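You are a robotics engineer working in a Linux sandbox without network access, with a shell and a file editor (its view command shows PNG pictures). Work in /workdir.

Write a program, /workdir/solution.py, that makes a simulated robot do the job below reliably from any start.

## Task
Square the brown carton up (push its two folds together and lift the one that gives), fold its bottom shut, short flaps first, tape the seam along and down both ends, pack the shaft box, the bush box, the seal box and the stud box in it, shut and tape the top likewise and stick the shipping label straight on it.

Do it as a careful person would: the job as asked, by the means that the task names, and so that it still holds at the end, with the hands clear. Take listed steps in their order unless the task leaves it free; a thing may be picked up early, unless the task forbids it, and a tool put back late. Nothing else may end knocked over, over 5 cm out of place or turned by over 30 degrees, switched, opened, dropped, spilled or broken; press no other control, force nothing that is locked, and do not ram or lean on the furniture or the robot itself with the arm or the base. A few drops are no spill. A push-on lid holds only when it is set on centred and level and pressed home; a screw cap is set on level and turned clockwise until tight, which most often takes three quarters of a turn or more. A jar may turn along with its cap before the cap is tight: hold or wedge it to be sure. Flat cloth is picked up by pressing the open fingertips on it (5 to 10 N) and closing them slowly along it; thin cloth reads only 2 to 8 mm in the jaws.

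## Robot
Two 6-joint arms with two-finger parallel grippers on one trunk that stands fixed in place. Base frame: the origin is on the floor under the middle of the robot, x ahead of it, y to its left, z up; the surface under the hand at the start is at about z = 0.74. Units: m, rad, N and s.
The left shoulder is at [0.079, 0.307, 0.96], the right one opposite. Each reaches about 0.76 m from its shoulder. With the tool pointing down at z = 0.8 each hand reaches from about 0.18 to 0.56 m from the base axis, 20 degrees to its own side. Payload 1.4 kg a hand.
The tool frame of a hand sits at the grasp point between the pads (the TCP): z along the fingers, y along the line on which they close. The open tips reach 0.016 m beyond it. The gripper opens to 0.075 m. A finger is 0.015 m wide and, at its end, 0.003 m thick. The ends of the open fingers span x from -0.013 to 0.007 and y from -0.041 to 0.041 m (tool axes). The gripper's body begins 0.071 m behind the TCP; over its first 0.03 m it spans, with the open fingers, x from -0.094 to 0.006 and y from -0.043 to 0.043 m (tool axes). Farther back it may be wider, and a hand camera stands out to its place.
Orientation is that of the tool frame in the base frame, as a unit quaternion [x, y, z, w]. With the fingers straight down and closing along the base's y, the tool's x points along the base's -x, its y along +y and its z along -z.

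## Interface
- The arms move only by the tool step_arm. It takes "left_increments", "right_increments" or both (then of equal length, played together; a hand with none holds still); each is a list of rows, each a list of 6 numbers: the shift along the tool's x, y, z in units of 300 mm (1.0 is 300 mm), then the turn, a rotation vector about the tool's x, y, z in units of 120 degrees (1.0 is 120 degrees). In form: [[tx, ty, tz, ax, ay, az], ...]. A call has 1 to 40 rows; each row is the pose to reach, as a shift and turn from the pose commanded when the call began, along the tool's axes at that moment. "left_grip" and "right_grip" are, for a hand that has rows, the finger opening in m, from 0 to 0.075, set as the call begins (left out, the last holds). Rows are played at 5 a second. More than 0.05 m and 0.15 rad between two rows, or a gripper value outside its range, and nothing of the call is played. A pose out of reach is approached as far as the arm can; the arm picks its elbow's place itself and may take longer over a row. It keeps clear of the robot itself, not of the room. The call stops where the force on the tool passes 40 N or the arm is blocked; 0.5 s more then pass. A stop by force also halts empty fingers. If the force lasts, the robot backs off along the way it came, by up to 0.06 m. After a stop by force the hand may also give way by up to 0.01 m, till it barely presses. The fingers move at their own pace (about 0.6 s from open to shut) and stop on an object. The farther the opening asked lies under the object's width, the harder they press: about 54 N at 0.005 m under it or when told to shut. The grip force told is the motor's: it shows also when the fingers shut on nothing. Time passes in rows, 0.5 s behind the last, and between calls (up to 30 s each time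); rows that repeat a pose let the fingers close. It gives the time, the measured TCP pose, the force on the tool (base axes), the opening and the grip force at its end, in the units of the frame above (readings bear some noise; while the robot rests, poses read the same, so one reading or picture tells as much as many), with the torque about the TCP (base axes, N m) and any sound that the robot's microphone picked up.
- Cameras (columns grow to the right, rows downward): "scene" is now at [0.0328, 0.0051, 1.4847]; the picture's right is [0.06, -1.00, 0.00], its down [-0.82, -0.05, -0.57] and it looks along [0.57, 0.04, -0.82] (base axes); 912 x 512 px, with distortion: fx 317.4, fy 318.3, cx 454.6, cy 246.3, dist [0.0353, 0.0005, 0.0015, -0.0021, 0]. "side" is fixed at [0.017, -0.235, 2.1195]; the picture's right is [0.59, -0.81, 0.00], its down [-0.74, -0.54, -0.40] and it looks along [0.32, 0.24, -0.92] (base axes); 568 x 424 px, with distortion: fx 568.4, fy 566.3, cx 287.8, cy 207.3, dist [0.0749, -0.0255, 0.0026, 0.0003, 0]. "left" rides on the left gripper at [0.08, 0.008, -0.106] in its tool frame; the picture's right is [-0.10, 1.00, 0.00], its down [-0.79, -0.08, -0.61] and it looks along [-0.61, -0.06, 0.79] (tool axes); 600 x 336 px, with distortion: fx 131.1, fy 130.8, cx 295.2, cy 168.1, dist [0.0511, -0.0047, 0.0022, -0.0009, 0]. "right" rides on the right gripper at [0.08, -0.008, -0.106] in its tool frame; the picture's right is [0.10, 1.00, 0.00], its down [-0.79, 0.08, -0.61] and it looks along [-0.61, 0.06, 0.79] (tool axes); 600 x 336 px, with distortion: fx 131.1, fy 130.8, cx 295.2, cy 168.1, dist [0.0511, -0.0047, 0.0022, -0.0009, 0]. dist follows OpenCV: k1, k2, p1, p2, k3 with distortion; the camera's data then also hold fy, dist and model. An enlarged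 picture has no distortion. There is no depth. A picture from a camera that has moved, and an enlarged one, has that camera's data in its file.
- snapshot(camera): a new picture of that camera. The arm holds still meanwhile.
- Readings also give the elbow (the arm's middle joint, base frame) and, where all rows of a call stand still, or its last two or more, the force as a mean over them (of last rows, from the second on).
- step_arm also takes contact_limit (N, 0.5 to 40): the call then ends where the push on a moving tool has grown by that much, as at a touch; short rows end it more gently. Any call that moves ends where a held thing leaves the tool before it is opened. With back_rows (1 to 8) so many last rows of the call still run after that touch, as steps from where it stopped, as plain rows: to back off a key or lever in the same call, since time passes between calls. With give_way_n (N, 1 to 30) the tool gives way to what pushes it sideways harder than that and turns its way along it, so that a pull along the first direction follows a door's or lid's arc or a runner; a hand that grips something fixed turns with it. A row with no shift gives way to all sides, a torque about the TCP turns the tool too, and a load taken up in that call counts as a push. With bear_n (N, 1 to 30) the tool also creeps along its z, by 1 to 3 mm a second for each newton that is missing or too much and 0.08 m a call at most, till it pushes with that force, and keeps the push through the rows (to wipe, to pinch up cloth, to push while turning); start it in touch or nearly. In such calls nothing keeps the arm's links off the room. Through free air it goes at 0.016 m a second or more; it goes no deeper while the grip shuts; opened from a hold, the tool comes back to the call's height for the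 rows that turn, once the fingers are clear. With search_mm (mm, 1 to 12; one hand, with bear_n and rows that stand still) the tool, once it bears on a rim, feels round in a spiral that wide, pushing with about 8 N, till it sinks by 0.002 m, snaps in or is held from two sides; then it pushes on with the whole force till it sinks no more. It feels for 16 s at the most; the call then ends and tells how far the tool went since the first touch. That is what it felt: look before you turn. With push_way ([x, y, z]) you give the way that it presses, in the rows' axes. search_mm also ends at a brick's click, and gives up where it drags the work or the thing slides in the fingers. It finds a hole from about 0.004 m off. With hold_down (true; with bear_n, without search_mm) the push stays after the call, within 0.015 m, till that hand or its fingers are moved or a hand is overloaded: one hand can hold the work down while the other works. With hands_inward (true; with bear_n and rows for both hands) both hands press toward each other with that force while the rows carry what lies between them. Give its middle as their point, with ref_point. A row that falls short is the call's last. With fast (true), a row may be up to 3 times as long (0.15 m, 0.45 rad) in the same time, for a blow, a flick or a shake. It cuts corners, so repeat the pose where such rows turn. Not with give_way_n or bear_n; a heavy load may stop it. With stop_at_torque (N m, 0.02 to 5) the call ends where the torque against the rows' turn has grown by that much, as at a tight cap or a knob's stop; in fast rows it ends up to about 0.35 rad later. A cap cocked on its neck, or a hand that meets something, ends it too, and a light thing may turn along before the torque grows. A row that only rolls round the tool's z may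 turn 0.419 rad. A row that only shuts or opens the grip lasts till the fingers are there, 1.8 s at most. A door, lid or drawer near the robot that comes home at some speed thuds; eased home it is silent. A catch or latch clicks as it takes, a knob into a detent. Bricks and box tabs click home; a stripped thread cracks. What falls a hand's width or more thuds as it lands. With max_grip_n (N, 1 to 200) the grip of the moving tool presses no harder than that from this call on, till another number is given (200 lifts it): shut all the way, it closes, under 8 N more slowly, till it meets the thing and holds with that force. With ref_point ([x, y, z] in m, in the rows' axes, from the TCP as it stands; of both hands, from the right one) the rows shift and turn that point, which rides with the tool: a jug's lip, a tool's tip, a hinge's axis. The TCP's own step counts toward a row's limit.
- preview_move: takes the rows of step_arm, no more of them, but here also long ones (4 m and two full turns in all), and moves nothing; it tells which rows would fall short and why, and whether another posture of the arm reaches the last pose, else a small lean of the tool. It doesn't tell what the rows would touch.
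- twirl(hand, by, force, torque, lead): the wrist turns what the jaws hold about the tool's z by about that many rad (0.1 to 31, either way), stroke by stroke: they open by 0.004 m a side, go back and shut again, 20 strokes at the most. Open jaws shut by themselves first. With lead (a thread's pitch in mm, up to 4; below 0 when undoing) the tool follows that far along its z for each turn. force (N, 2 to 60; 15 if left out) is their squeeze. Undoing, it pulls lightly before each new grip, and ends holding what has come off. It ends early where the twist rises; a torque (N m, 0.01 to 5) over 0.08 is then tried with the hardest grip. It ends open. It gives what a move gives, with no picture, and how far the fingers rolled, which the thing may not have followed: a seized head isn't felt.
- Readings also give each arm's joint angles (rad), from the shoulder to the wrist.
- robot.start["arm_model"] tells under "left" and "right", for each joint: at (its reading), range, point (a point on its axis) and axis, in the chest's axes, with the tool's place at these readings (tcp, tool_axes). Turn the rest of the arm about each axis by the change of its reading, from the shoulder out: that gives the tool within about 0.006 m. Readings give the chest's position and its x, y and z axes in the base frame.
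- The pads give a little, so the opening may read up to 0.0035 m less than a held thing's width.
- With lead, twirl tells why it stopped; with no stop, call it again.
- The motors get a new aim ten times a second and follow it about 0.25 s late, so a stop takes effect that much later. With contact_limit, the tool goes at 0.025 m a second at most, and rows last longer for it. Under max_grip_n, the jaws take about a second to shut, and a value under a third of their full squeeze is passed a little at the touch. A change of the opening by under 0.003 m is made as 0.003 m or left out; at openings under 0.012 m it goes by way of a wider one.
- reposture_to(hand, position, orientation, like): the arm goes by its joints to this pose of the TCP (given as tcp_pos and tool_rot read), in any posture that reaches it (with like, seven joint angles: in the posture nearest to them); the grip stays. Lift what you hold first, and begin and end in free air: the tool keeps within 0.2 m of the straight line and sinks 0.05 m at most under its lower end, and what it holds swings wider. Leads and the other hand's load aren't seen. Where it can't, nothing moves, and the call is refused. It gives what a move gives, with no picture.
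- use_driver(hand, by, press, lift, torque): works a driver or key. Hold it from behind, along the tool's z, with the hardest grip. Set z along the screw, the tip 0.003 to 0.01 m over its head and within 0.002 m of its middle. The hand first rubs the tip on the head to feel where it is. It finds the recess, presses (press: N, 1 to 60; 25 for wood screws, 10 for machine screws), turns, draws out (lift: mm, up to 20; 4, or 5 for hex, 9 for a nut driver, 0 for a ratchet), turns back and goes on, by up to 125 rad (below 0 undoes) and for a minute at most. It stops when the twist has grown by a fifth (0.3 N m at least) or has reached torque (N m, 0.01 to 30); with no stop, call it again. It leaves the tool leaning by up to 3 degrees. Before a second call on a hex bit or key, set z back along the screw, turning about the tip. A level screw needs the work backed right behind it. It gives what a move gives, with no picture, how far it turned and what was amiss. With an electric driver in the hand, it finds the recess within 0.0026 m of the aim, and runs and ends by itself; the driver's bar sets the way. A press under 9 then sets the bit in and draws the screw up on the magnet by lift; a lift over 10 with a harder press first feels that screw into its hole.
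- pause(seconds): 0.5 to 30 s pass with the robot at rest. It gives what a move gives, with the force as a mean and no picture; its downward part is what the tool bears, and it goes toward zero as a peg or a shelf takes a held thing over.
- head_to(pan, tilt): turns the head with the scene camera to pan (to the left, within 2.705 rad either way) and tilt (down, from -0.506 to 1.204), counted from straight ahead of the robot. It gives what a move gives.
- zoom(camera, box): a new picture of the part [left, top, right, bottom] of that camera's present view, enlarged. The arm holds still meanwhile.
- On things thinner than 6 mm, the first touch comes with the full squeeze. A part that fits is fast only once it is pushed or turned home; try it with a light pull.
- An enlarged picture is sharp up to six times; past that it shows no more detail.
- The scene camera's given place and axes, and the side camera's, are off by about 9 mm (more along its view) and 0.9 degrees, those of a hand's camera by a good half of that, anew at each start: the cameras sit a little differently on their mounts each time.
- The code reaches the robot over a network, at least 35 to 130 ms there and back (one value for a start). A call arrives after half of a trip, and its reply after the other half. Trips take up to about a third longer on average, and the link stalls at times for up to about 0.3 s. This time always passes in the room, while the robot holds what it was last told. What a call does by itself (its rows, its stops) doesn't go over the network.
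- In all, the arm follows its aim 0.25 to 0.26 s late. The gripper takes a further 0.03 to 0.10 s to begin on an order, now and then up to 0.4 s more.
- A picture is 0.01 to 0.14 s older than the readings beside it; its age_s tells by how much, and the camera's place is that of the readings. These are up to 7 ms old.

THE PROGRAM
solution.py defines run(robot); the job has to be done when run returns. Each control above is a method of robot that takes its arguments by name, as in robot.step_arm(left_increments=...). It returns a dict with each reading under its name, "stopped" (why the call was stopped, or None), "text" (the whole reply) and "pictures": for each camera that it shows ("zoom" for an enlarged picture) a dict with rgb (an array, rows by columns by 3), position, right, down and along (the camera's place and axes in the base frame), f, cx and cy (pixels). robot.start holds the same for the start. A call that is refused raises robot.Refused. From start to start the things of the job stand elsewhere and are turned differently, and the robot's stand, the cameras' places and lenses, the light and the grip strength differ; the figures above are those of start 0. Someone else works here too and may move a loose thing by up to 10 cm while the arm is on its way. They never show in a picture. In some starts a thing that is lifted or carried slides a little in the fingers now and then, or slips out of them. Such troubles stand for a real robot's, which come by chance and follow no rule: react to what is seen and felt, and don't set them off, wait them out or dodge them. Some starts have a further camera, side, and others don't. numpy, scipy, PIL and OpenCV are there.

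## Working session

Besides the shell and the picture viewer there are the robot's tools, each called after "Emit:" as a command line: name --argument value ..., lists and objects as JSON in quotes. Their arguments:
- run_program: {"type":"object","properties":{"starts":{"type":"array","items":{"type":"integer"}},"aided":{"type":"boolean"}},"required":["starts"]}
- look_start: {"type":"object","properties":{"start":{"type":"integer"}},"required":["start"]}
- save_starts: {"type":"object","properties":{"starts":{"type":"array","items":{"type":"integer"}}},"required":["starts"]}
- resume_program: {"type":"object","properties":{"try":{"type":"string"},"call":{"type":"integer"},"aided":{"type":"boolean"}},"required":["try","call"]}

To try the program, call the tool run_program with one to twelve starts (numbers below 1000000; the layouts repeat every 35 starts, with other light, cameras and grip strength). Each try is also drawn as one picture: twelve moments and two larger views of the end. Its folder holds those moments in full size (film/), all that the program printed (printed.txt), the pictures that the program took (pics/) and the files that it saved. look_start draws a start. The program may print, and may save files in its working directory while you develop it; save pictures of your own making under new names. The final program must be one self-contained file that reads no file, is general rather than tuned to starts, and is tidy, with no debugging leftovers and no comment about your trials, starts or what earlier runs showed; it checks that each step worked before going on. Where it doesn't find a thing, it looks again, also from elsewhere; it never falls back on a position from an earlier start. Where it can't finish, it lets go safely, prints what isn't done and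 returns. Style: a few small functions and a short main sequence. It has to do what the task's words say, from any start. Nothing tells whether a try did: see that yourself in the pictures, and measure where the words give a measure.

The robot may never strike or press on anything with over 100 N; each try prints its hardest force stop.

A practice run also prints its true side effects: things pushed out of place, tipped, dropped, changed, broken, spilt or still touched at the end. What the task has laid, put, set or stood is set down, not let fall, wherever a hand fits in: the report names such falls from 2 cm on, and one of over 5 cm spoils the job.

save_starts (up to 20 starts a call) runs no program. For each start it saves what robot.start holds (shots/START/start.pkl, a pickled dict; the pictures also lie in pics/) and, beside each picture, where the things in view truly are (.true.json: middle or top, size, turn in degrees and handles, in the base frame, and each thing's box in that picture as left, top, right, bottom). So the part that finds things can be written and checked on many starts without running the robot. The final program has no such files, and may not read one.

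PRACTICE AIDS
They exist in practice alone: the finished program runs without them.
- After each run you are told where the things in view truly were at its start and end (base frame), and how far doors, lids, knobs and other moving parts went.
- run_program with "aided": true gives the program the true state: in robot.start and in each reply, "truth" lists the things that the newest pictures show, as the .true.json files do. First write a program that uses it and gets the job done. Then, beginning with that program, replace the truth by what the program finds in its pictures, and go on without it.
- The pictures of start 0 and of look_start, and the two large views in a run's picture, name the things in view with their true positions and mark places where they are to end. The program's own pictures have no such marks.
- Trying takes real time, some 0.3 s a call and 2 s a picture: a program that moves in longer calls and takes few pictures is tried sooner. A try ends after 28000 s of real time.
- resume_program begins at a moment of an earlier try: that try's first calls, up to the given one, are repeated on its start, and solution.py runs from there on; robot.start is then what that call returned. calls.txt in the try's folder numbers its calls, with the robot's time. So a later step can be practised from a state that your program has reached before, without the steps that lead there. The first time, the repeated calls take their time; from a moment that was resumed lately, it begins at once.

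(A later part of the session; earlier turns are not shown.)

```bash
cd /workdir && sed -n 400,780p src/e_job.py
```

```text
    for hand, (T,) in poses(plan[:1], 0.02).items():
        rig.travel(hand, T, TURNS[number][3])
    rig.move(poses(plan[:1]), 0.012)
    for stages in (plan[:1] + plan[:2], plan[2:7], plan[7:-1], plan[-1:]):
        rig.move(poses(stages, force=6), 0.011)
        log(' turning', turn_report(rig, stages[-1]))
    rig.move(poses(plan[-1:], 0.003), 0.006)
    rig.move(poses(plan[-1:], 0.035))
    note(rig, 'carton', rig.places['station'], after)


# ---------------------------------------------------------------- the flaps

def on_flap(C, end, way, angle, R, out, aside, up=0.068):
    """The hand, turned by R, with its fingertip on the outside of the flap that folds this way."""
    crease = CREASE[end] * Z - way * [WIDTH, LENGTH, 0] - 0.0035 * abs(way[1]) * Z
    return C @ tip(crease + aside + turn(np.cross(Z, way), angle) @ (up * Z - out * way), R)


def short_flap(C, end, hand, skew, angle, out=0.002):
    R = aim(-90 * SIGN[hand] + skew, np.interp(angle, [0, 30, 70, 130], [60, 45, 45, 15]))
    return on_flap(C, end, -SIGN[hand] * Y, angle, R, out, 0.025 * (end == 'top' and hand == 'right') * X)


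def short_flap_skew(rig, C, end, hand):
    """The room that a hand has at its short flap, and how far it is best turned for it."""
    return max((min(0.012, rig.rate(hand, [short_flap(C, end, hand, skew, *at) for at in ((0, 0.04), (30, 0.06), (70,), (97,), (125,), (155,))], ('carton', *BOXES)))
                - 1e-5 * abs(skew), skew) for skew in (0, -12, 12, -24, 24))


def long_flap(C, end, hand, side, angle, out=0.003, along=0.0, azimuth=-125, up=0.068):
    """A fingertip on the outside of the far (side 1) or near (side -1) long flap."""
    aims = ((azimuth, 50, 0), (-90, 25, -22)) if side > 0 else ((0, 65, 0), (0, 35, 0)) if hand == 'right' else ((-50, 55, 0), (-50, 35, 0))
    R = aim(*(np.interp(angle, [0, 90], pair) for pair in zip(*aims)))
    return on_flap(C, end, -side * X, angle, R, out, along * Y, up)


def bend(rig, on, spans, cap=12, force=0, brace=None):
    """Bends flaps through their spans of angles; the fingertips wait for the card, so as not to slide down it.

    brace gives the hand that keeps the carton in place meanwhile, its pose and how hard it bears down."""
    angle, last, stalls = min(a for a, _ in spans.values()), max(b for _, b in spans.values()), 0
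    for _ in range(8 + int(last - angle) // 8):
        goals, ways, push = {}, {}, {}
        for hand, span in spans.items():
            a = np.clip(angle, *span)
            goals[hand], ways[hand] = on(hand, a), unit(tip_of(on(hand, a + 1)) - tip_of(on(hand, a - 1)))
            push[hand] = force * min(1, (a - span[0]) / 28) * ways[hand]
        if brace:
            hand, T, down = brace
            goals[hand], ways[hand] = rig.level(hand, T) if down else T, sum(ways.values()) * [-1, -1, 0]
            push[hand] = sum(push.values()) * [-1, -1, 0] - down * Z
        rig.track(goals, cap, push=push)
        lag = sum((tip_of(T) - tip_of(rig.at(hand))) @ ways[hand] for hand, T in goals.items()) / len(spans) / 0.0012
        log(' bend', round(angle), round(lag))
        stalls = (stalls + 1) * (lag > 19)
        if angle == last and lag < 6 or stalls > 3:
            return
        angle = min(last, angle + np.clip(20 - lag, 0, 14))


def fold_short_flaps(rig, end):
    """Bends both flaps far in and holds them, since card springs back; over the boxes a long flap traps the right one."""
    deepest = {'left': 155, 'right': 155 if end == 'bottom' else 97}

    def on(hand, *at):
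        return short_flap(C, end, hand, skews[hand], *at)

    def leave(*hands):
        rig.insist({hand: [on(hand, a) for a in np.linspace(deepest[hand], 45, 8)] + [on(hand, 30, 0.06)] for hand in hands}, 0.025)

    def trap(hand, angle, out=0.003):
        return long_flap(C, end, hand, -1, angle, out, 0.03)

    for tries in range(4):
        C, angles = on_bench(rig, end), rig.flaps
        if min(angles[hand] for hand in HANDS) > 76:
            return
        if tries == 3:
            raise Trouble('the short flaps would not stay in')
        skews = {hand: short_flap_skew(rig, C, end, hand)[1] for hand in HANDS}
        first = {hand: np.clip(angles[hand] - 10, -5, 70) for hand in HANDS}
        for hand in HANDS:
            rig.travel(hand, on(hand, first[hand], 0.04), 0)
        rig.track({hand: on(hand, first[hand], 0.015) for hand in HANDS}, cap=3)
        ahead = max(HANDS, key=first.get)
        if abs(first['left'] - first['right']) > 25:
            first[ahead] = 97
            bend(rig, on, {ahead: (angles[ahead], 97)})
        bend(rig, on, {hand: (first[hand], deepest[hand]) for hand in HANDS})
        rig.call('pause', seconds=30)
        if end == 'top':
            leave('left')
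            rig.travel('left', trap('left', 0, 0.025))
            bend(rig, trap, {'left': (0, 70)}, 8)
            leave('right')
            rig.move({'left': [trap('left', 45), trap('left', 25, 0.04)]})
        else:
            leave(*HANDS)


def swing_poses(start, goal, end):
    """The left jaws round the far flap's edge on the way from start to goal, and the margin that the joints keep."""
    options = [[between(start, goal, s) @ pose([WIDTH, along, CREASE[end] + 0.072 + 0.004 * (lean > 70)], aim(-90, lean)) for s in np.linspace(0, 1, 6)]
               for along, lean in ((0.06, 50), (0.06, 62), (0.03, 62), (0.03, 68), (0.02, 75))]
    return max(((min(0.15, margin('left', poses + [moved(poses[k], 0.04 * Z) for k in (0, -1)])), poses) for poses in options), key=lambda pair: pair[0])


def swing_to(rig, end, goal):
    """Slides and turns the open carton by its far flap."""
    for _ in range(3):
        C = find_carton(rig, end + ' open')
        if near(C, goal, 0.015, 4.5):
            return C
        poses = swing_poses(C, goal, end)[1]
        rig.travel('left', moved(poses[0], 0.04 * Z), 0.07)
        rig.track({'left': [moved(poses[0], 0.025 * Z), poses[0]]}, cap=3)
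        rig.grip('left', 0)
        rig.track({'left': poses[1:] + poses[-1:]}, cap=6, step=0.012)
        rig.grip('left', 0.05)
        rig.shift(left=0.02 * Z)
        rig.track({'left': moved(poses[-1], 0.052 * Z)}, cap=3, tries=2)
        note(rig, 'carton', goal, end + ' open')
    return find_carton(rig, end + ' open')


def on_bench(rig, end):
    C = find_carton(rig, end + ' open')
    return C if rate_bench(rig, C) > 0.003 or rig.flaps['left'] > 76 else swing_to(rig, end, rig.places['bench'])


def bend_long_flaps(rig, C, end, angles):
    """Bends one long flap down after the other, and the other hand keeps the carton from sliding away."""
    def on(hand, angle, out=0.003, up=0.068):
        return long_flap(C, end, hand, SIGN[hand], angle, out, azimuth=azimuth, up=up)

    azimuth = best((-155, -145, -135, -125, -115), lambda a: min(0.012, rig.rate('left', [long_flap(C, end, 'left', 1, *at, azimuth=a) for at in ((0, 0.035), (35, 0.05), (88,))], ('carton',))) - 1e-5 * a, -0.03)
    for hand in HANDS[::-1]:
        rig.travel(hand, on(hand, angles[hand], 0.035), 0.04 * (hand == 'right'))
    order, brace = HANDS[::-1], None
    if angles['right'] < 25:
        order, brace = HANDS, ('right', on('right', angles['right'], 0, 0.04), 0)
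        rig.track({'right': on('right', angles['right'], 0.015, 0.04)}, cap=3)
    for hand in order:
        rig.lead[hand] = np.zeros(6)
        rig.track({hand: on(hand, angles[hand], 0.015)}, cap=3)
        bend(rig, on, {hand: (angles[hand] - 5, 88)}, 7, 4.5, brace)
        brace, rig.lead[hand] = (hand, on(hand, 88), 11), np.zeros(6)
        rig.move({hand: pushing(hand, on(hand, 88), -11 * Z)}, 0.012)
    rig.call('pause', seconds=4)
    rig.move({hand: [on(hand, a) for a in (75, 62, 50)] + [on(hand, 35, 0.05)] for hand in HANDS}, 0.02)


def fold_long_flaps(rig, end):
    """Turns the carton to where it is taped, and bends its long flaps until they stay half shut."""
    rig.retire('right')
    for tries in range(4):
        C = find_carton(rig, end + ' open')
        if rig.flaps['far'] < 15:
            C = swing_to(rig, end, rig.places[end + ' taping'])
        if min(rig.flaps['far'], rig.flaps['near']) > 40:
            return note(rig, 'carton', C, end + ' ajar')
        if tries < 3:
            bend_long_flaps(rig, C, end, {'left': rig.flaps['far'], 'right': rig.flaps['near']})
    raise Trouble('the long flaps would not stay down')


# ---------------------------------------------------------------- taping

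def gun_on(C, end, along, up, tilt):
    """The right hand's pose with the roller's middle at this place on the seam's plane."""
    R = turn(X, tilt) @ np.column_stack([-Z, -Y, -X])
    return C @ pose([0, along, CREASE[end] + 0.0035 + up] - R @ ROLLER, R) @ TAPING_GRASP


def press_on(C, end, across, along, R, up=0.0):
    return C @ tip([across, along, CREASE[end] + 0.0035 + up], R)


# The fingertips grip only while they stand within some 40 degrees of square to the card.
FIRST_HOLD = (0, 0.088, aim(-90, 34))
STROKE = ((-0.165, -0.06, -3), (-0.162, 0.035, -3), (0, 0.012, -25), (0.12, 0.012, -48), (0.152, 0.018, -48),
          (0.137, -0.065, -48), (0.15, -0.06, -20))


def side_hold(rig, C, end):
    """The room that the left hand has while the gun goes down the left end, and how it best holds the carton then."""
    def room(hold):
        left = arm_balls('left', joints('left', press_on(C, end, *hold)), hand_balls(0))
        return min(0.015, clearance(left, [], arm)[0] - 0.028, clearance(left, [], gun)[0]) - 0.07 * hold[1]

    q = np.array([joints('right', gun_on(C, end, *at)) for at in STROKE[2:]])
    arm, gun = (arm_balls('right', q, balls).reshape(-1, 4) for balls in (hand_balls(0.022), balls_of('gun', np.linalg.inv(TAPING_GRASP))))
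    holds = [(0.06, along, aim(*angles)) for along in (0, 0.04, 0.08)
             for angles in ((-90, 25, -22), (-90, 15, -28), (-110, 28, -18), (-135, 33, -8), (-160, 34, 0))]
    holds = [hold for hold in holds if rig.rate('left', [press_on(C, end, *hold, up) for up in (0, 0.05)], ('carton', *BOXES)) > 0.01]
    return max(((room(hold), hold) for hold in holds), key=lambda pair: pair[0], default=(-1, None))


def taping_place(rig, end, station):
    def score(C):
        ignore = ('carton', 'table', 'gun') + tuple(BOXES)
        hold = press_on(C, end, *FIRST_HOLD)
        spare = min(0.025, standing_room(rig, C, 0.1),
                    rig.rate('right', [gun_on(C, end, *at) for at in STROKE], ignore, 0.022, balls_of('gun', np.linalg.inv(TAPING_GRASP))),
                    0.2 * swing_poses(C, C, end)[0], rig.rate('left', [pushing('left', hold, -14 * Z), moved(hold, 0.085 * Z)], ignore, 0.055),
                    *(rig.rate(hand, [long_flap(C, end, hand, SIGN[hand], *at) for at in ((0, 0.035), (35, 0.05), (88,))], ignore) for hand in HANDS))
        return spare if spare < 0 else min(spare, side_hold(rig, C, end)[0]) + 0.1 * spare + 0.002 * (1 - gap(C, station)[1])

    return best(spots(np.arange(0.36, 0.52, 0.03), np.arange(-0.09, 0.07, 0.03), (45, 53, 60, 67)), score, -0.005)


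def hold_down(rig, C, end, hold, stages, push):
    """Presses on the top with both left fingers, through stages of height and opening."""
    rig.travel('left', press_on(C, end, *hold, stages[0][0]), stages[0][1])
    for up, opening in stages[1:]:
        rig.track({'left': press_on(C, end, *hold, up)}, cap=12, grip={'left': opening})
    rig.move({'left': pushing('left', press_on(C, end, *hold, 0.003), C[:3, :3] @ push)}, 0.01)
    log('hold', tip_of(rig.at('left'))[2] - C[2, 3] - CREASE[end] - 0.0035, rig.force('left'), flaps(truth(rig)))


class Stroke:
    """The roller's run over the carton; what it touches and what the camera sees tell how far off the readings are."""

    def __init__(self, rig, C, end):
        self.rig, self.C, self.end = rig, C, end
        self.error, self.doubt = np.zeros(3), 0.015 ** 2 * np.eye(3)
        self.sag, self.pull = np.zeros(6), np.zeros(3)

    def seam(self):
        return moved(self.C, (CREASE[self.end] + 0.0035) * Z)

    def place(self):
        """Where the roller's middle is, across, along and above the seam."""
        return put(np.linalg.inv(self.seam()), put(self.rig.at('right') @ np.linalg.inv(TAPING_GRASP), ROLLER) + self.error)

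    def learn(self, ways, point):
        """Takes in that the roller's middle lies level with the point in each of these ways."""
        ways = np.atleast_2d(ways)
        self.doubt += 0.004 ** 2 * np.eye(3)
        gain = self.doubt @ ways.T @ np.linalg.inv(ways @ self.doubt @ ways.T + 0.002 ** 2 * np.eye(len(ways)))
        self.error += gain @ ways @ (point - put(self.seam(), self.place()))
        self.doubt -= gain @ ways @ self.doubt

    def sight(self):
        found = find_roller(self.rig, put(self.seam(), self.place()))
        if found is not None:
            self.learn(*found)

    def roll(self, along, up, tilt, push=(0, 0), tries=1, step=0.01):
        """Runs the roller to this place, pushing along and up with these forces and pulling as the tape asks."""
        free, R = np.r_[0, push] == 0, self.C[:3, :3]
        T = moved(gun_on(self.C, self.end, along, up, tilt), -self.error)
        gun, q = T @ np.linalg.inv(TAPING_GRASP), joints('right', T)
        J = R.T @ jacobian('right', q, put(gun, ROLLER))
        for _ in range(tries):
            self.pull *= free
            lead = J.T @ (self.pull + np.r_[0, push]) / STIFFNESS + lead_for('right', T, 4.5 * Z, put(gun, [0.03, 0, 0.029]))
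            self.rig.insist({'right': tool('right', q + lead + self.sag)}, step)
            miss = free * ([0, along, up] - self.place())
            self.pull = np.clip(self.pull + 0.7 * np.linalg.solve(J / STIFFNESS @ J.T, miss), -9, 9)
            log('roll', (along, up, tilt), push, roller_report(self.rig, self.C, self.end), 'est', (self.place() * 1000).round(), 'pull', self.pull.round(1), self.rig.heard[-12:])
            if np.linalg.norm(miss) < 0.004:
                break
        return T

    def settle(self, *at):
        """Goes to a place in free air and learns how far the arm sags there."""
        T = self.roll(*at, step=0.02)
        self.sag += 0.8 * (joints('right', T) - joints('right', self.rig.at('right')))
        self.pull = np.zeros(3)

    def touch(self, along, up, tilt, push):
        """Bears on the carton and learns where its face is."""
        self.roll(along, up, tilt, push)
        k = 1 if push[0] else 2
        if abs(self.place()[k] - (along, up)[k - 1]) > 0.028:
            raise Trouble('the roller missed the carton')
        self.doubt += 0.008 ** 2 * np.outer(self.C[:3, k], self.C[:3, k])
        self.learn(self.C[:3, k], put(self.seam(), [0, along, up]))
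        self.roll(along, self.place()[2] if k == 1 else up, tilt, push)


WALL = LENGTH + 0.0145   # where the roller's middle is as it bears on an end wall


def bring_gun(rig, end):
    """Holds the long flaps down with the left hand and brings the gun over the carton's right end."""
    take_gun(rig, TAPING_GRASP)
    C = find_carton(rig, end + ' ajar')
    hold_down(rig, C, end, FIRST_HOLD, ((0.085, 0.075), (0.048, 0.075), (0.036, 0.062), (0.025, 0.053), (0.014, 0.048), (0.005, 0.042)), [0, -3, -14])
    C = find_held_carton(rig, end)
    rig.travel('right', gun_on(C, end, -0.15, 0.05, -3), step=0.035)
    return Stroke(rig, C, end)


def tape_right_end(stroke):
    stroke.settle(-0.16, 0.03, -3)
    stroke.sight()
    stroke.roll(-0.163, -0.064, -3, tries=2, step=0.02)
    stroke.touch(-WALL, -0.064, -3, (7, 0))
    for up in (-0.04, -0.016):
        stroke.roll(-WALL, up, -3, (7, 0))
    stroke.roll(-WALL, 0.028, -3, tries=3)
    stroke.sight()
    stroke.roll(-0.109, 0.028, -3, tries=4)


def tape_seam(rig, stroke):
    stroke.touch(-0.109, 0.0125, -3, (0, -7))
    stroke.sight()
    for along, tilt in ((-0.08, -6), (-0.05, -10), (-0.02, -15)):
        stroke.roll(along, 0.0125, tilt, (0, -7))
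    rig.shift(left=0.05 * Z)
    hold_down(rig, stroke.C, stroke.end, side_hold(rig, stroke.C, stroke.end)[1], ((0.04, 0), (0.01, 0)), [0, 2, -13])
    stroke.C = find_held_carton(rig, stroke.end)
    for along, tilt in ((0.02, -28), (0.05, -40), (0.08, -48)):
        stroke.sight()
        stroke.roll(along, 0.0125, tilt, (0, -7))
    stroke.touch(0.09, 0.0125, -48, (0, -7))
    stroke.sight()
    stroke.roll(0.113, 0.0125, -48, (0, -7), tries=2)


def tape_left_end(rig, stroke):
    """Rolls down the left end and tips the gun until its blade is heard to cut."""
    stroke.roll(0.152, 0.018, -48, tries=3)
    stroke.roll(0.15, -0.013, -48, tries=3)
    stroke.touch(WALL, -0.013, -48, (-7, 0))
    rig.heard = ''
    stroke.roll(WALL, -0.04, -48, (-7, 0), tries=2)
    for tilt, force in ((-20, 5), (-14, 8), (-8, 9)):
        stroke.roll(WALL, -0.064, -48, (-7, 0), tries=2)
        stroke.roll(WALL, -0.064, tilt, (-force, 0))
        if 'snap' in rig.heard:
            return
    log('NOT CUT')


def lay_tape(rig, end):
    """Lays one strip up the right end, along the seam and down the left end, and cuts it."""
    stroke, rig.heard = persist(rig, lambda: bring_gun(rig, end)), ''
    tape_right_end(stroke)
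    tape_seam(rig, stroke)
    log('seam', rig.heard.count('rip'), rig.heard.count('snap'))
    tape_left_end(rig, stroke)
    stroke.pull = np.zeros(3)
    stroke.roll(0.15, -0.06, -25, step=0.015)
    rig.shift(left=0.05 * Z)
    rig.retire('left')
    stroke.roll(0.165, -0.055, -25, step=0.015)
    stroke.roll(0.17, 0.04, -35, step=0.02)
    log('taped', rig.heard.count('rip'), rig.heard.count('snap'), flaps(truth(rig)))


def tape(rig, end):
    """Tapes the seam, a second time if no tape is seen to have stayed on it."""
    for _ in range(2):
        lay_tape(rig, end)
        park_gun(rig)
        if taped_share(rig, find_carton(rig, end + ' shut'), end) > 0.6:
            return
    raise Trouble('the tape did not stay on the seam')


def slide_shut(rig, end, goal, serves):
    """Slides the taped carton toward the goal until its place serves."""
    for tries in range(5):
        C = find_carton(rig, end + ' shut')
        if serves(C, tries):
            return
        feet = outline(pose(), [-WIDTH, -LENGTH], [WIDTH, LENGTH])
        points = {hand: [[x, y * SIGN[hand], CREASE[end] + 0.003] for x, y in ((0, 0.1), (-0.06, 0.095), (-0.06, 0.06), (-0.06, 0.03))] for hand in HANDS}
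        drag(rig, C, goal, points, feet, 6 if end == 'top' else 1.5, 0.5 + 0.1 * tries)
    raise Trouble('the carton could not be slid into place')


def upend(rig):
    """Brings the carton, taped at the bottom, back to the station and stands it upright."""
    goal = rig.places['station']
```

```bash
cd /workdir && sed -n 780,1122p src/e_job.py; cat dev/aid.py dev/debug.py dev/tr.sh build.py
```

```text
    goal = rig.places['station']
    slide_shut(rig, 'bottom', goal, lambda C, tries: turn_plan(rig, 2, C, goal)[0] > 0.002 - 0.004 * tries ** 2 or near(C, goal, 0.012, 4))
    turn_over(rig, 2, 'bottom shut', 'tipped')
    turn_over(rig, 3, 'tipped', 'top open')


# ---------------------------------------------------------------- the boxes

def box_grasp(name, azimuth, lean, along=0.0):
    return pose([along, 0, max(0.021, BOXES[name][2] - 0.016)], aim(azimuth, lean))


def work_space(rig):
    """The blocks that the carton will sweep and the balls of the left hand, as far as they come near the table."""
    F, S, A, B, T = (rig.places[name] for name in ('carton', 'squaring', 'station', 'bench', 'bottom taping'))
    blocks = [flat_room(between(F, S, s)) for s in (0, 0.5, 1)]
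    blocks += [block(between(C, T, s), [-0.115, -0.15, 0], [0.115, 0.15, 0.2]) for s in (0, 0.5, 1) for C in (A, B)]
    blocks += [block(S, [-0.145, 0, 0], [0.145, 0.19, 0.2]), block(A, [-0.16, -0.15, 0], [0.16, 0.15, 0.2]),
               block(B, [0, -0.3, 0], [0.45, 0.17, 0.2])]
    poses = [at_fold(S, 'left', LEFT_FOLD + out * Y, lean) for out in (0, 0.03) for lean in (45, 62)]
    for number, start in ((1, S), (2, A), (3, A)):
        roll = turn_plan(rig, number, start, A, tuple(BOXES))[1].get('left', -60)
        poses += [clamp(C, 'left', p, a + roll, out) for C, p, a in quarter_turn(number, start, A) for out in (0, 0.03)]
    balls = arm_balls('left', np.array([joints('left', T) for T in poses]), hand_balls(0.04)).reshape(-1, 4) + [0, 0, 0, 0.018]
    return blocks, balls[balls[:, 2] - balls[:, 3] < TABLE + 0.05]


def stands_clear(name, place, space):
    return clearance(balls_of(name, place)[None], *space)[0]


def box_grasps(rig, name, place, leans=(0, 15, -15, 30, 45), along=0.0, least=0.003):
    """Those of the grasps with these leans that the arm can make at this place of the box, the best first."""
    grasps = [pose(R=turn(Z, flip)) @ box_grasp(name, 0, lean, along) for lean in leans for flip in (0, 180)]
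    opening = min(0.075, BOXES[name][1] + 0.03)
    rated = [(rig.rate('left', [moved(place @ G, up * Z) for up in (0.005, 0.065)], (name,), opening), G) for G in grasps]
    return [G for spare, G in sorted(rated, key=lambda pair: -min(pair[0], 0.008)) if spare > least]


def packing_grasps(rig, name, place, least=0.003):
    return box_grasps(rig, name, place, PACKING[name][2:3], PACKING[name][3], least)


def is_free(rig, name, place, room):
    balls = balls_of(name, moved(place, 0.005 * Z))
    return on_table(rig, balls) > min(0.02, on_table(rig, balls_of(name, rig.places[name]))) and clearance(balls[None], rig.obstacles((name, 'table')))[0] > room


def carry_box(rig, name, space):
    """Takes a box to the nearest free place outside the space, if possible lying so that it can be packed from there."""
    B = rig.places[name]
    grasps = box_grasps(rig, name, B)
    places = spots(np.arange(0.2, 0.66, 0.025), np.arange(0.25, 0.74, 0.025), (0, -30, 30, -60, -90)) if grasps else []
    places = sorted((T for T in places if stands_clear(name, T, space) > 0.004), key=lambda T: gap(T, B)[0])
    for ready in (True, False):
        for place in places:
            if is_free(rig, name, place, 0.022) and (not ready or packing_grasps(rig, name, place, 0.007)):
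                for G in grasps:
                    P = place @ pose(R=turn(Z, 180 * (G[0, 0] > 0)))
                    if rig.rate('left', [moved(P @ G, up * Z) for up in (0.005, 0.065)], (name,), 0.075) > 0.004:
                        if pick(rig, 'left', name, G, BOXES[name][1], 15):
                            set_down(rig, 'left', P)
                        return True
    return False


def slide_box(rig, name, place, T):
    """Slides a box to the place with the fingertips, whose pose is T, on its top."""
    end = place @ np.linalg.inv(rig.places[name]) @ T
    rig.travel('left', moved(T, 0.025 * Z), 0)
    rig.track({'left': moved(T, 0.012 * Z)}, cap=3, tries=2)
    rig.lead['left'] = np.zeros(6)
    rig.move({'left': [T, pushing('left', T, -6 * Z)]}, 0.01)
    log('slide', (tip_of(end) - tip_of(T)), tip_of(T), T[:3, 2])
    for share in (0.2, 0.45, 0.7, 1, 1):
        rig.track({'left': rig.level('left', between(T, end, share))}, cap=5, step=0.012, push={'left': 2 * unit(tip_of(end) - tip_of(T)) - 6 * Z})
    rig.shift(left=0.05 * Z)


def pull_box(rig, name, space):
    """Slides a box that the jaws cannot take to where they can, or else out of the space."""
    B = rig.places[name]
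    away = unit((B[:3, 3] - shoulder('left')) * [1, 1, 0])
    azimuth = np.degrees(np.arctan2(away[1], away[0]))
    edge = (0.013 - np.array(BOXES[name]) / 2) * np.clip(2 * away @ B[:3, :3], -1, 1)
    touches = [tip(put(B, share * edge + BOXES[name][2] * Z) + 0.005 * away * (roll == 0), aim(azimuth + skew, lean, roll=roll))
               for share in (0, 0.5, 1) for roll in (0, 90, -90) for skew in (0, -25, 25) for lean in (15, 25, 31, 37, 0, -12)]
    T = best(touches, lambda T: min(0.008, rig.rate('left', [moved(T, up * Z) for up in (0.005, 0.025)], (name,))), -1)
    places = [moved(B, -distance * turn(Z, way) @ away) for distance in (0.04, 0.07, 0.1, 0.14) for way in (0, -25, 25, -50, 50, -75, 75, -100, 100, -140, 140, 180)]
    places = [P for P in places if rig.rate('left', moved(T, 0.01 * Z), (name,)) > -0.004 and all(is_free(rig, name, between(B, P, s), 0.012 * s - 0.004) for s in (0.3, 0.6, 1))
              and rig.rate('left', moved(P @ np.linalg.inv(B) @ T, 0.01 * Z), (name,)) > 0.004]
    for serves in (lambda P: stands_clear(name, P, space) > 0.01 and packing_grasps(rig, name, P, 0.008),
                   lambda P: box_grasps(rig, name, P, least=0.008) and not box_grasps(rig, name, B),
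                   lambda P: stands_clear(name, P, space) > 0.015 > stands_clear(name, B, space)):
        place = next(filter(serves, places), None)
        if place is not None:
            slide_box(rig, name, place, T)
            return True
    return False


def shift_box(rig, name, space):
    """Moves a box out of the space and within reach, or else a neighbour that hinders this; False if nothing can be moved."""
    if carry_box(rig, name, space) or pull_box(rig, name, space):
        return True
    for side in (0.1, 0.19):
        zone = [block(flat(*rig.places[name][:2, 3], 0), [-0.19, -0.1, 0], [0.1, side, 0.1])]
        neighbours = [other for other in BOXES if other != name and other in rig.blocks and stands_clear(other, rig.places[other], (zone, None)) < 0]
        if any(way(rig, other, (space[0] + zone, space[1])) for way in (carry_box, pull_box) for other in neighbours):
            return True
    return False


def clear_boxes(rig, zone, space):
    """Moves the boxes that stand in the zone to outside the space, but for those that cannot be moved yet."""
    for _ in range(10):
        names = [name for name in BOXES if stands_clear(name, find(rig, name), zone) < -0.004]
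        names.sort(key=lambda name: (not box_grasps(rig, name, rig.places[name]), -BOXES[name][2]))
        if not any(persist(rig, lambda: shift_box(rig, name, space)) for name in names):
            return log('left in the way', [(name, stands_clear(name, rig.places[name], zone)) for name in names])
    raise Trouble('the boxes could not be moved out of the way')


def place_flat(rig):
    """Slides the flat carton to where it can be squared, and moves the boxes out of the way."""
    goal = rig.places['squaring'] @ pose(-RUN_UP)
    least = min(0.004, rate_squaring(rig, rig.places['squaring'], rig.places['station']) - 0.001)
    for tries in range(4):
        C, space = find_tube(rig)[0], work_space(rig)
        if gap(C, goal)[0] < 0.025 + 0.005 * tries and rate_squaring(rig, C @ pose(RUN_UP), rig.places['station']) > least - 0.003 * tries ** 2:
            clear_boxes(rig, space, space)
            return find_tube(rig)[0]
        clear_boxes(rig, (space[0][:3], None), space)
        drag(rig, C, goal, {'left': [[0, 0.04, 0.01]], 'right': [[0, -0.2, 0.01]]}, [[0, 0.04, 0], [0, -0.2, 0]], 1.5, 0.45 + 0.1 * tries)
        rig.retire('right')
    raise Trouble('the flat carton could not be slid into place')


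# For each box: its place across and along the carton, the hand's lean and where along the box it grips.
PACKING = {'shaft box': (0.035, -0.062, 32, -0.004), 'bush box': (-0.036, -0.074, 32, -0.012),
           'seal box': (0.035, 0.022, -8, 0.006), 'stud box': (-0.036, 0.012, -5, 0.014)}


def take_box(rig, name):
    for _ in range(6):
        grasps = packing_grasps(rig, name, find(rig, name))
        if grasps and pick(rig, 'left', name, grasps[0], BOXES[name][1], 15):
            return
        if not grasps and not shift_box(rig, name, ([block(rig.places['carton'], [-0.11, -0.3, 0], [0.11, 0.16, 0.2])], None)):
            break
    raise Trouble(f'the {name} could not be taken')


def inside(C, name, x, y, z, side, pitch=0):
    """The left hand that holds a box at this place in the carton, tilted across and along it."""
    return C @ pose([x, y, z], turn(Y, -side) @ turn(X, -pitch) @ turn(Z, -90)) @ box_grasp(name, 0, *PACKING[name][2:])


def lower_box(rig, C, name):
    """Lowers the box into the carton, tilted as far as the arm's reach asks for, and leaves it there."""
    across, along, lean, _ = PACKING[name]
    above, pitch = (along + 0.01, 0) if lean > 0 else (along - 0.01, 20)

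    def tilted(x, y, z, pitch=0):
        return best([inside(C, name, x, y, z, side, pitch) for side in (0, 8, 15, 22)], lambda T: min(0.2, margin('left', T)), -0.1)

    way = [tilted(0, above, 0.215, pitch), tilted(0, above, 0.14, pitch / 2), tilted(across / 3, above, 0.075), tilted(across, above, 0.045)]
    rig.travel('left', way[0], step=0.03)
    try:
        rig.track({'left': way + [tilted(across, along, 0.018)]}, cap=6)
        rig.move({'left': moved(rig.told['left'], -0.013 * Z)}, 0.006)
        release(rig, 'left', C @ flat(across, along, -90, 0.007), 0.012)
    except Slipped as slip:
        print(slip)
    height = rig.at('left')[2, 3]
    rig.insist({'left': [T for T in (tilted(across, along, 0.05), way[2], way[1]) if T[2, 3] > height] + way[:1]}, 0.025)


def pack(rig, name):
    """Puts a box into the carton; if it is then not seen in there, it is looked for on the table."""
    rig.retire('right')
    for _ in range(3):
        C = on_bench(rig, 'top')
        persist(rig, lambda: (take_box(rig, name), lower_box(rig, C, name)))
        rig.blocks.pop(name, None)
        if is_packed(rig, C, name):
            return
    raise Trouble(f'the {name} is not in the carton')


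# ---------------------------------------------------------------- the label

def label_grasp(pitch, skew, roll, along=-0.042, up=0.0):
    """The jaws above and below the label's free end, in the label's frame."""
    return tip([along, 0, up], turn(Y, pitch) @ turn(Z, skew) @ aim(0, 90, roll=roll))


def under_label(pitch, skew, roll):
    """The open jaws with the lower fingertip under the label's free end."""
    p = np.radians(pitch)
    return label_grasp(pitch, skew, roll, -0.042 + 0.02 * np.sin(p), 0.02 * np.cos(p) - 0.015 * np.tan(p) - 0.006)


def label_places(C):
    return [C @ flat(side * 0.045, 0, way, CREASE['top'] + 0.0035) for side in (-1, 1) for way in (90, -90)]


def label_plan(rig, places, least):
    """Cost, pitch, skew and roll for taking the label, and its place, the pitch and the left hand's aim for sticking it."""
    plans = []
    for skew in range(-45, 46, 15):
        for roll in (90, -90):
            def reaches(pitch):
                T = rig.places['label'] @ under_label(pitch, skew, roll)
                return rig.rate('right', [T, backed(T, 0.035), moved(T, 0.06 * Z)], ('feeder',), 0.04) > 0.005

            pitch = next(filter(reaches, range(10, 56, 5)), None)
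            for P in places if pitch else ():
                for slope in (30, 40):
                    T = P @ label_grasp(slope, skew, roll, up=0.008)
                    if rig.rate('right', [T, moved(T, 0.07 * Z), moved(T, -0.04 * P[:3, 0])], ('carton',), 0.01) > least:
                        right = arm_balls('right', joints('right', T), hand_balls(0))[0]
                        for R in (aim(azimuth, lean) for azimuth in (-40, -70, -10) for lean in (25, 45)):
                            presses = [tip(put(P, [x, 0, 0.02]), R) for x in (0.045, 0.01, -0.045)]
                            balls = arm_balls('left', np.array([joints('left', press) for press in presses[:2]]), hand_balls(0))
                            if rig.rate('left', presses, ('carton',)) > least and clearance(balls, [], right).min() > 0.015:
                                plans.append((max(pitch, 20) + 0.2 * abs(skew) + 0.3 * slope, pitch, skew, roll, P, slope, R))
                                break
    plans.sort(key=lambda plan: plan[0])
    return next((plan for plan in plans if rig.allows('right', backed(rig.places['label'] @ under_label(*plan[1:4]), 0.04))), None)


def place_finished(rig):
    """Slides the finished carton to where the label can be put on and the gun be turned round on it."""
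    def serves(C, least):
        apart = clearance(balls_of('gun', rig.places['gun home'])[None], [block(C, *SHAPES['top shut'][0])])[0]
        return (min(standing_room(rig, C, 0.1), apart - 0.02) > least and turning_place(rig, C, CREASE['top'] + 0.003, lean)[0] > least
                and label_plan(rig, label_places(C), least))

    lean = home_lean(rig, ('carton',))
    goals = [C for yaw in (25, 0, 90) for C in islice((C for C in spots((0.44, 0.48, 0.41), (0.05, 0.09, 0.13), [yaw]) if serves(C, 0.011)), 1)]
    goal = best(goals, lambda C: 200 - label_plan(rig, label_places(C), 0.011)[0])
    slide_shut(rig, 'top', goal, lambda C, tries: near(C, goal, 0.03 + 0.005 * tries, 10 + 2 * tries) and serves(C, 0.005 - 0.002 * tries))


def take_label(rig, pitch, skew, roll):
    F = find_label(rig)
    T = F @ under_label(pitch, skew, roll)
    feeder = rig.blocks['feeder']
    rig.blocks['feeder'] = [block(F, [-0.03, -0.06, -0.075], [0.085, 0.06, 0])]
    rig.travel('right', backed(T, 0.04), 0.04)
    rig.track({'right': [backed(T, 0.03), T]}, cap=3, step=0.008)
    p = np.radians(pitch)
    T = moved(rig.told['right'], 0.015 * np.tan(p) * Z)
    rig.move({'right': T}, 0.008)
    rig.move({'right': moved(T, -0.02 * np.sin(p) * F[:3, 0])}, 0.005, grip={'right': 0}, wait=5, max_grip_n=30)
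    rig.move({'right': moved(rig.told['right'], 0.1 * Z)}, 0.012)
    rig.blocks['feeder'] = feeder


def press_label(rig, P, R, places):
    """Presses the label on with the left fingertip, spot by spot; the fingertip stays on the last."""
    rows = []
    for x in places:
        T = tip(put(P, [x, 0, 0]), R)
        rows += [moved(T, 0.015 * Z), T, pushing('left', T, -6 * Z), pushing('left', T, -6.1 * Z), T, moved(T, 0.015 * Z)]
    rig.move({'left': rows[:-2]}, 0.012)


def stick_label(rig):
    place_finished(rig)
    places = label_places(rig.places['carton'])
< truncated lines 273-340 >
...Refused) as trouble:
            print(f'Gave up: {trouble}. Not done: ' + ', '.join(name for name, _ in STEPS[number:]) + '.')
            return let_go(rig)
    print('The carton is packed, taped and labelled.')


# ---- aided perception
def truth(rig, snap=True, at=None, radius=0.2):
    seen = rig.__dict__.setdefault('seen', {})
    t = {x['name'].replace('brown carton ', ''): x for x in rig.now.get('truth', [])}
    if any('wall' in k for k in t):
        for k in [k for k in seen if 'wall' in k]: del seen[k]
    seen.update(t)
    return seen
_plain = Rig.call
def _keeping(self, name, **k):
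    truth(self); r = _plain(self, name, **k); truth(self); return r
Rig.call = _keeping
def true_tube(t):
    est = []
    for k in ('left wall', 'right wall', 'back wall'):
        if k not in t: continue
        x = t[k]; c = np.array(x['centre']); a = unit(x['axis']); d = c - x['pivot']; d = unit(d - (d @ a) * a)
        if k == 'back wall': s = 180 - x['now']; l = d; w = turn(a, s - 180) @ l; c = c - 0.087 * w
        else: s = x['now']; w = d if k == 'right wall' else -d; l = turn(a, 180 - s) @ w; c = c + 0.122 * l * (1 if k == 'right wall' else -1)
        est.append(np.r_[c, a, l, w, s])
    if not est: return None
    e = np.mean(est, 0); return dict(c=e[:3], a=unit(e[3:6]), l=unit(e[6:9]), w=unit(e[9:12]), s=e[12])
def true_pose(x): return flat(*x['centre'][:2], x['yaw'], x['foot_top_z'][0])
def flaps(t): return ' '.join(f"{''.join(w[0] for w in k.split())}={x['now']:.0f}" for k, x in sorted(t.items()) if 'now' in x and abs(x['now']) > 2)
def true_flaps(rig, C, end):
    out = {}
    for k, x in rig.seen.items():
        if k.endswith(end + ' flap'):
            p = put(np.linalg.inv(C), x['pivot'])
            if p[2] > 0.05 and np.linalg.norm(p[:2]) < 0.14: out[('left' if p[1] > 0 else 'right') if k[0] in 'lr' else ('far' if p[0] > 0 else 'near')] = x['now']
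    return out
def true_carton(rig, lying=False):
    f = true_tube(rig.seen); C = flat(*f['c'][:2], np.degrees(np.arctan2(-f['l'][0], f['l'][1])))
    return (C @ pose([0, 0.087 * np.cos(np.radians(f['s'])), 0]) if lying else C), f
def true_shear(rig):
    f = true_tube(truth(rig)); return round(f['s'], 1) if f else -1
def off(A, B, period=180): return np.round(np.r_[1000 * (A - B)[:3, 3], wrap(yaw_of(A) - yaw_of(B), period)], 1)
def bad(e, mm, deg): return np.linalg.norm(e[:3]) > mm or abs(e[3]) > deg
def attempt(f, *a):
    try: return f(*a)
    except Trouble as t: log('  VISION trouble', t)
def show(T): return f'({T[0, 3]:.3f} {T[1, 3]:.3f} {yaw_of(T):.0f})'
_find, _tube, _carton, _held, _label, _laid, _moved, _packed, _share, _roller = find, find_tube, find_carton, find_held_carton, find_label, find_laid_label, has_moved, is_packed, taped_share, find_roller
def find(rig, name):
    T = attempt(_find, rig, name); x = rig.seen.get('red tape gun' if name == 'gun' else name)
    if x is None:
        log(name, 'no truth', T is not None and show(T))
        if T is None: raise Trouble('not found')
        return T
    e = None if T is None else off(T, true_pose(x), 360 if name == 'gun' else 180); log(name, show(true_pose(x)), x['tilt'], 'off', e)
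    if T is None or bad(e, 18, 12): log('  VISION BAD', name, rig.n); return note(rig, name, true_pose(x))
    return T
def find_tube(rig):
    r = attempt(_tube, rig); C, f = true_carton(rig, True); e = r and off(r[0], C); log('tube', show(C), round(f['s'], 1), 'off', e, r and round(r[1] - f['s'], 1))
    if abs(f['a'][2]) > 0.3: raise Trouble('carton not lying')
    if r is None or bad(e, 18, 6) or abs(r[1] - f['s']) > 10: log('  VISION BAD tube', rig.n); return note_tube(rig, C, f['s'])
    return r
def find_carton(rig, shape):
    T = attempt(_carton, rig, shape); C, f = true_carton(rig); e = None if T is None else off(T, C); end = shape.split()[0]
    a = true_flaps(rig, C, end); mine = {k: round(v) for k, v in getattr(rig, 'flaps', {}).items()}
    log('carton', shape, show(C), round(f['c'][2], 3), round(f['s']), 'off', e, {k: round(v) for k, v in a.items()}, list(mine.values()))
    if abs(f['s'] - 90) > 16 or (abs(f['a'][2]) > 0.95) != (shape != 'tipped'): raise Trouble('carton truly in a wrong state')
    if T is None or bad(e, 16, 6): log('  VISION BAD', shape, rig.n); T = note(rig, 'carton', C, shape); rig.flaps = {k: a.get(k, 0) for k in ('left', 'right', 'far', 'near')}
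    elif end in CREASE and 'shut' not in shape:
        for k, v in a.items():
            if abs(v - rig.flaps[k]) > 16 and not (k in HANDS and max(a.get('far', 0), a.get('near', 0)) > 30 and min(v, rig.flaps[k]) > 76): log('  VISION BAD flap', k, rig.n); rig.flaps[k] = v
    return T
def find_held_carton(rig, end):
    T = _held(rig, end); C = true_carton(rig)[0]; e = off(T, C); log('held', show(C), 'off', e)
    if bad(e, 16, 6): log('  VISION BAD held', rig.n); return note(rig, 'carton', C, end + ' shut')
    return T
def true_label(rig, z): x = rig.seen['shipping label']; return flat(*x['centre'][:2], x['yaw'] + 90, z), x
def find_label(rig):
    T = attempt(_label, rig); F = true_label(rig, 0.815)[0]; e = None if T is None else off(T, F, 360); log('label', show(F), 'off', e)
    if T is None or bad(e, 15, 10): log('  VISION BAD label', rig.n); note(rig, 'feeder', moved(F, 0.026 * F[:3, 0] - 0.075 * Z)); rig.places['label'] = T = F
    return T
def find_laid_label(rig, P):
    T = attempt(_laid, rig, P); F, x = true_label(rig, P[2, 3]); e = None if T is None else off(T, F); log('laid', show(F), x['tilt'], x['foot_top_z'], 'off', e, 'true from aim', off(F, P))
    if T is None or bad(e, 15, 8): log('  VISION BAD laid', rig.n); return F @ pose(R=turn(Z, 180 * (abs(wrap(yaw_of(F) - yaw_of(P))) > 90)))
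    return T
def has_moved(rig, hand, name):
    r = _moved(rig, hand, name); x = rig.seen.get('red tape gun' if name == 'gun' else name); d = x and round(1000 * gap(true_pose(x), rig.places[name])[0]); log('has_moved', name, r, d)
    if x and r != (d > 22): log('  VISION BAD moved', rig.n)
    return r or bool(x) and d > 22
def is_packed(rig, C, name):
    r = _packed(rig, C, name); keep_case(rig, 'packed ' + name, rig.left_picture, C); case(rig, 'packed', put(C, 0.05 * Z), 0.2); K = true_carton(rig)[0]
    for n in BOXES: log('  in', n, put(np.linalg.inv(K), rig.seen[n]['centre']), round(wrap(rig.seen[n]['yaw'] - yaw_of(K), 180)), rig.seen[n]['tilt'])
    p = put(np.linalg.inv(K), rig.seen[name]['centre']); true = abs(p[0]) < WIDTH and abs(p[1]) < LENGTH; log('is_packed', name, r, true, 'carton moved', off(K, C))
    if r != true: log('  VISION BAD packed', rig.n)
    return r or true
def taped_share(rig, C, end):
    r = _share(rig, C, end); keep_case(rig, 'taped', rig.picture, C); a = true_flaps(rig, C, end); log('taped share', round(r, 2), a)
    return max(r, min(a.get('far', 0), a.get('near', 0)) > 80)
def true_gun(rig):
    G = rig.at('right') @ np.linalg.inv(TAPING_GRASP)
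    x = truth(rig).get('red tape gun')
    if not x: return None
    c = put(G, [0, 0, 0.029]); h = put(G, [-0.0935, -0.0168, 0.029])
    R = Rotation.align_vectors([np.subtract(x['handles'][0], x['centre']), G[:3, 2]], [h - c, G[:3, 2]], weights=[100, 0.001])[0].as_matrix()
    return np.array(x['centre']) + R @ (put(G, ROLLER) - c), put(G, ROLLER)
def find_roller(rig, guess):
    r = _roller(rig, guess); keep_case(rig, 'roller', rig.picture, guess); g = true_gun(rig)
    if g and r: log('   roller off', np.round(1000 * r[0] @ (r[1] - g[0])))
    return r
def turn_report(rig, stage):
    f = true_tube(truth(rig)); C, p, a = stage
    return f and (put(np.linalg.inv(C), f['c']), round(f['s']), 'axis', C[:3, :3].T @ f['a'], [put(np.linalg.inv(C), tip_of(rig.at(h))) - p for h in HANDS])
def roller_report(rig, C, end):
    g = true_gun(rig); t = truth(rig, False); f = true_tube(t)
    if g is None: return ''
    mm = lambda p: ((put(np.linalg.inv(C), p) - (CREASE[end] + 0.0035) * Z) * 1000).round().astype(int).tolist()
    return f"true {mm(g[0])} read {mm(g[1])} box {mm(f['c'])[:2] if f else ''}"
def case(rig, name, point, radius):
    look(rig, np.asarray(point, float), radius)
    keep_case(rig, name, rig.picture)

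import inspect
SNAP = {'bend', 'roll', 'hold_down', 'lower_box', 'take_label', 'press_label', 'turn_over', 'leave'}
_traced = Rig.call
def _trace(self, name, **k):
    r = _traced(self, name, **k)
    if name not in ('step_arm', 'pause'): return r
    who = [f.function for f in inspect.stack(0)[1:12] if f.function not in ('call', 'play', 'move', '<lambda>', '<genexpr>', 'run', '<module>')]
    t = {x['name'].replace('brown carton ', ''): x for x in r.get('truth', [])}; f = true_tube(t) or true_tube(self.seen)
    C = flat(*f['c'][:2], np.degrees(np.arctan2(-f['l'][0], f['l'][1]))) if f else pose()
    mm = lambda p: np.round(np.asarray(p) * 1000).astype(int).tolist()
    hands = ' '.join(f"{h[0].upper()}{mm(put(np.linalg.inv(C), tip_of(self.at(h))))}F{np.round(C[:3, :3].T @ self.force(h)).astype(int).tolist()}o{1000 * self.opening(h):.0f}" for h in HANDS if h + '_increments' in k or name == 'pause')
    things = ' '.join(f"{n[:4]}{mm(t[n]['centre'])}/{t[n]['yaw']:.0f}/{t[n]['tilt']}" for n in (*BOXES, 'shipping label', 'red tape gun') if n in t and np.linalg.norm(np.subtract(t[n]['centre'], self.__dict__.setdefault('was', {}).get(n, 0))) > 0.0015 and not self.was.update({n: t[n]['centre']}))
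    print(self.n, f"{r['time']:.0f}", '<'.join(who[:3]), f"C{mm(f['c']) if f else ''}/{yaw_of(C):.0f}/{np.degrees(np.arccos(min(1, abs(f['a'][2])))) if f else 0:.0f}", flaps({a: b for a, b in t.items() if a[:2] != 'le' or 'flap' in a if a[:7] != 'right w'}), hands, things, r.get('heard') or '', (r['stopped'] or '')[:70], file=open('t.txt', 'a'))
    if SNAP & set(who[:3]) and 'travel' not in who and self.n - getattr(self, 'snapped', 0) > 2:
        hand = 'right' if 'roll' in who or 'take_label' in who else 'left'
        point = tip_of(self.at(hand)) if {'slide_box', 'take_label', 'press_label'} & set(who) else put(C, [0, 0, f['c'][2] - TABLE + 0.05])
        keep = self.now.get('truth'); case(self, 'snap', point, 0.2); self.snapped = self.n
    return r
Rig.call = _trace


# ---- development only
import pickle, time, traceback
from PIL import Image
np.set_printoptions(precision=3, suppress=True, linewidth=200)
T0 = time.time()
def log(*a): print(*a, file=open('o.txt', 'a'))
def shot(rig, name, camera='scene'):
    Image.fromarray(rig.call('snapshot', camera=camera)['pictures'][camera]['rgb']).save(name + '.png')
_call = Rig.call
def call(self, name, **k):
    self.n = getattr(self, 'n', 0) + 1; r = _call(self, name, **k)
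    for camera, picture in (r.get('pictures') or {}).items():
        self.picture = picture
        if camera == 'left': self.left_picture = picture
    short = [v for a, v in r.items() if 'out of reach' in a]
    if r.get('stopped') or short: log('  STOP', self.n, str(r['stopped'])[:100], [x[:100] for x in short])
    return r
Rig.call = call
def keep_case(rig, name, picture, extra=None):
    with open('cases.pk', 'ab') as f: pickle.dump((name, rig.n, picture, dict(getattr(rig, 'seen', {})), {h: (rig.at(h), rig.opening(h)) for h in HANDS}, extra, (rig.mount, rig.grey)), f)
def keep_match(looks, view, values, quality, shown):
    name = next(k for k, v in LOOKS.items() if v is looks); keep_case(RIG, 'fit ' + name, RIG.picture, (values, quality, shown)); return f'{name} @{RIG.n}'
def keep_plate(*a): return ''
for _name in ('truth', 'flaps', 'true_shear', 'turn_report', 'roller_report'): globals().setdefault(_name, lambda *a: '')
def run(robot):
    global STEPS, RIG
    RIG = rig = Rig(robot); states = {}
    if 'choose' in globals(): STEPS = choose(rig) or STEPS
    if FROM:
        states = {k: v for k, v in pickle.load(open(f'/workdir/runs/{FROM}/steps.pk', 'rb')).items() if k <= FIRST}
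        state = pickle.loads(states[FIRST]); state['now'].update(rig.now); rig.__dict__.update(state)
    def keep(i):
        states[i] = pickle.dumps({**{k: v for k, v in rig.__dict__.items() if k not in ('robot', 'picture', 'left_picture')}, 'now': {k: v for k, v in rig.now.items() if k not in ('pictures', 'text')}})
        pickle.dump(states, open('steps.pk', 'wb'))
    for i, (name, step) in list(enumerate(STEPS))[FIRST:LAST + 1]:
        keep(i); log(f'== {i} {name}: call {getattr(rig, "n", 0)} t {rig.now["time"]:.0f} cpu {time.process_time():.0f} real {time.time() - T0:.0f}')
        try: step(rig)
        except Exception:
            log(traceback.format_exc()[-900:]); shot(rig, f'fail{i}')
            try: let_go(rig)
            except Exception: log(traceback.format_exc()[-400:]); return
            if i < 9: return
    keep(i + 1); log(f'== {i + 1} end: call {rig.n} t {rig.now["time"]:.0f} real {time.time() - T0:.0f}')
    if 'extra' in globals(): extra(rig)
IDS = {0: (0.715, 0.474), 1: (0.628, 0.256), 2: (0.681, 0.296), 3: (0.618, 0.419), 4: (0.514, 0.372), 5: (0.657, 0.217), 6: (0.479, 0.432), 7: (0.678, 0.203), 8: (0.653, 0.43), 9: (0.573, 0.331), 10: (0.731, 0.395), 11: (0.6, 0.187), 12: (0.474, 0.52), 13: (0.656, 0.513), 14: (0.576, 0.382), 15: (0.595, 0.473), 16: (0.575, 0.201), 17: (0.651, 0.368), 18: (0.563, 0.183), 19: (0.605, 0.214), 20: (0.662, 0.332), 21: (0.704, 0.321), 22: (0.412, 0.265), 23: (0.738, 0.358), 24: (0.559, 0.278), 25: (0.53, 0.38), 26: (0.72, 0.479), 27: (0.393, 0.534), 28: (0.616, 0.397), 29: (0.576, 0.41), 30: (0.654, 0.459), 31: (0.648, 0.315), 32: (0.541, 0.229), 33: (0.555, 0.318), 34: (0.573, 0.582)}
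def layout(rig):
    c = truth(rig)['shaft box']['centre'][:2]; return min(IDS, key=lambda s: np.hypot(*np.subtract(IDS[s], c)))
#!/bin/bash
# tr.sh RUN START FROM TO
awk -v a=$3 -v b=$4 '$1>=a && $1<=b' /workdir/runs/$1_start$2/t.txt | sed -E 's/<_run_code//; s/<_run_module_as_main//; s/bend_long_flaps/BL/; s/fold_long_flaps/FL/; s/fold_short_flaps/FS/; s/square_up/SQ/; s/, /,/g; s/insist<//; s/ +$//' | cut -c1-${5:-170}
"""build.py final | [aid] [RUN FIRST] [to LAST] [+file]"""
import sys, glob, pickle, re
a = sys.argv[1:]
parts = sorted(glob.glob('/workdir/src/*.py'))
text = lambda fs: ''.join(open(f).read() for f in fs)
if a == ['final']:
    s = re.sub(r'^ *log\(.*\n', '', text(parts), flags=re.M)
else:
    extra = [x[1:] for x in a if x[0] == '+']; a = [x for x in a if x[0] != '+']
    aid = 'aid' in a; a = [x for x in a if x != 'aid']; last = 99
    if 'to' in a: last = int(a[a.index('to') + 1]); a = a[:a.index('to')]
    run = (a[0] if '_' in a[0] else glob.glob(f'/workdir/runs/{int(a[0]):03d}_*')[0].split('/')[-1]) if a else None; first = int(a[1]) if a else 0
    k = next(i for i, f in enumerate(parts) if 'e_job' in f)
    s = text(parts[:k] + ['/workdir/dev/aid.py'] * aid + parts[k:] + ['/workdir/dev/debug.py'] + extra) + f'FROM, FIRST, LAST = {run!r}, {first}, min({last}, len(STEPS) - 1)\n'
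    if run: print(run, 'call', pickle.loads(pickle.load(open(f'/workdir/runs/{run}/steps.pk', 'rb'))[first])['n'])
open('/workdir/solution.py', 'w').write(s); compile(s, 'solution.py', 'exec')
```

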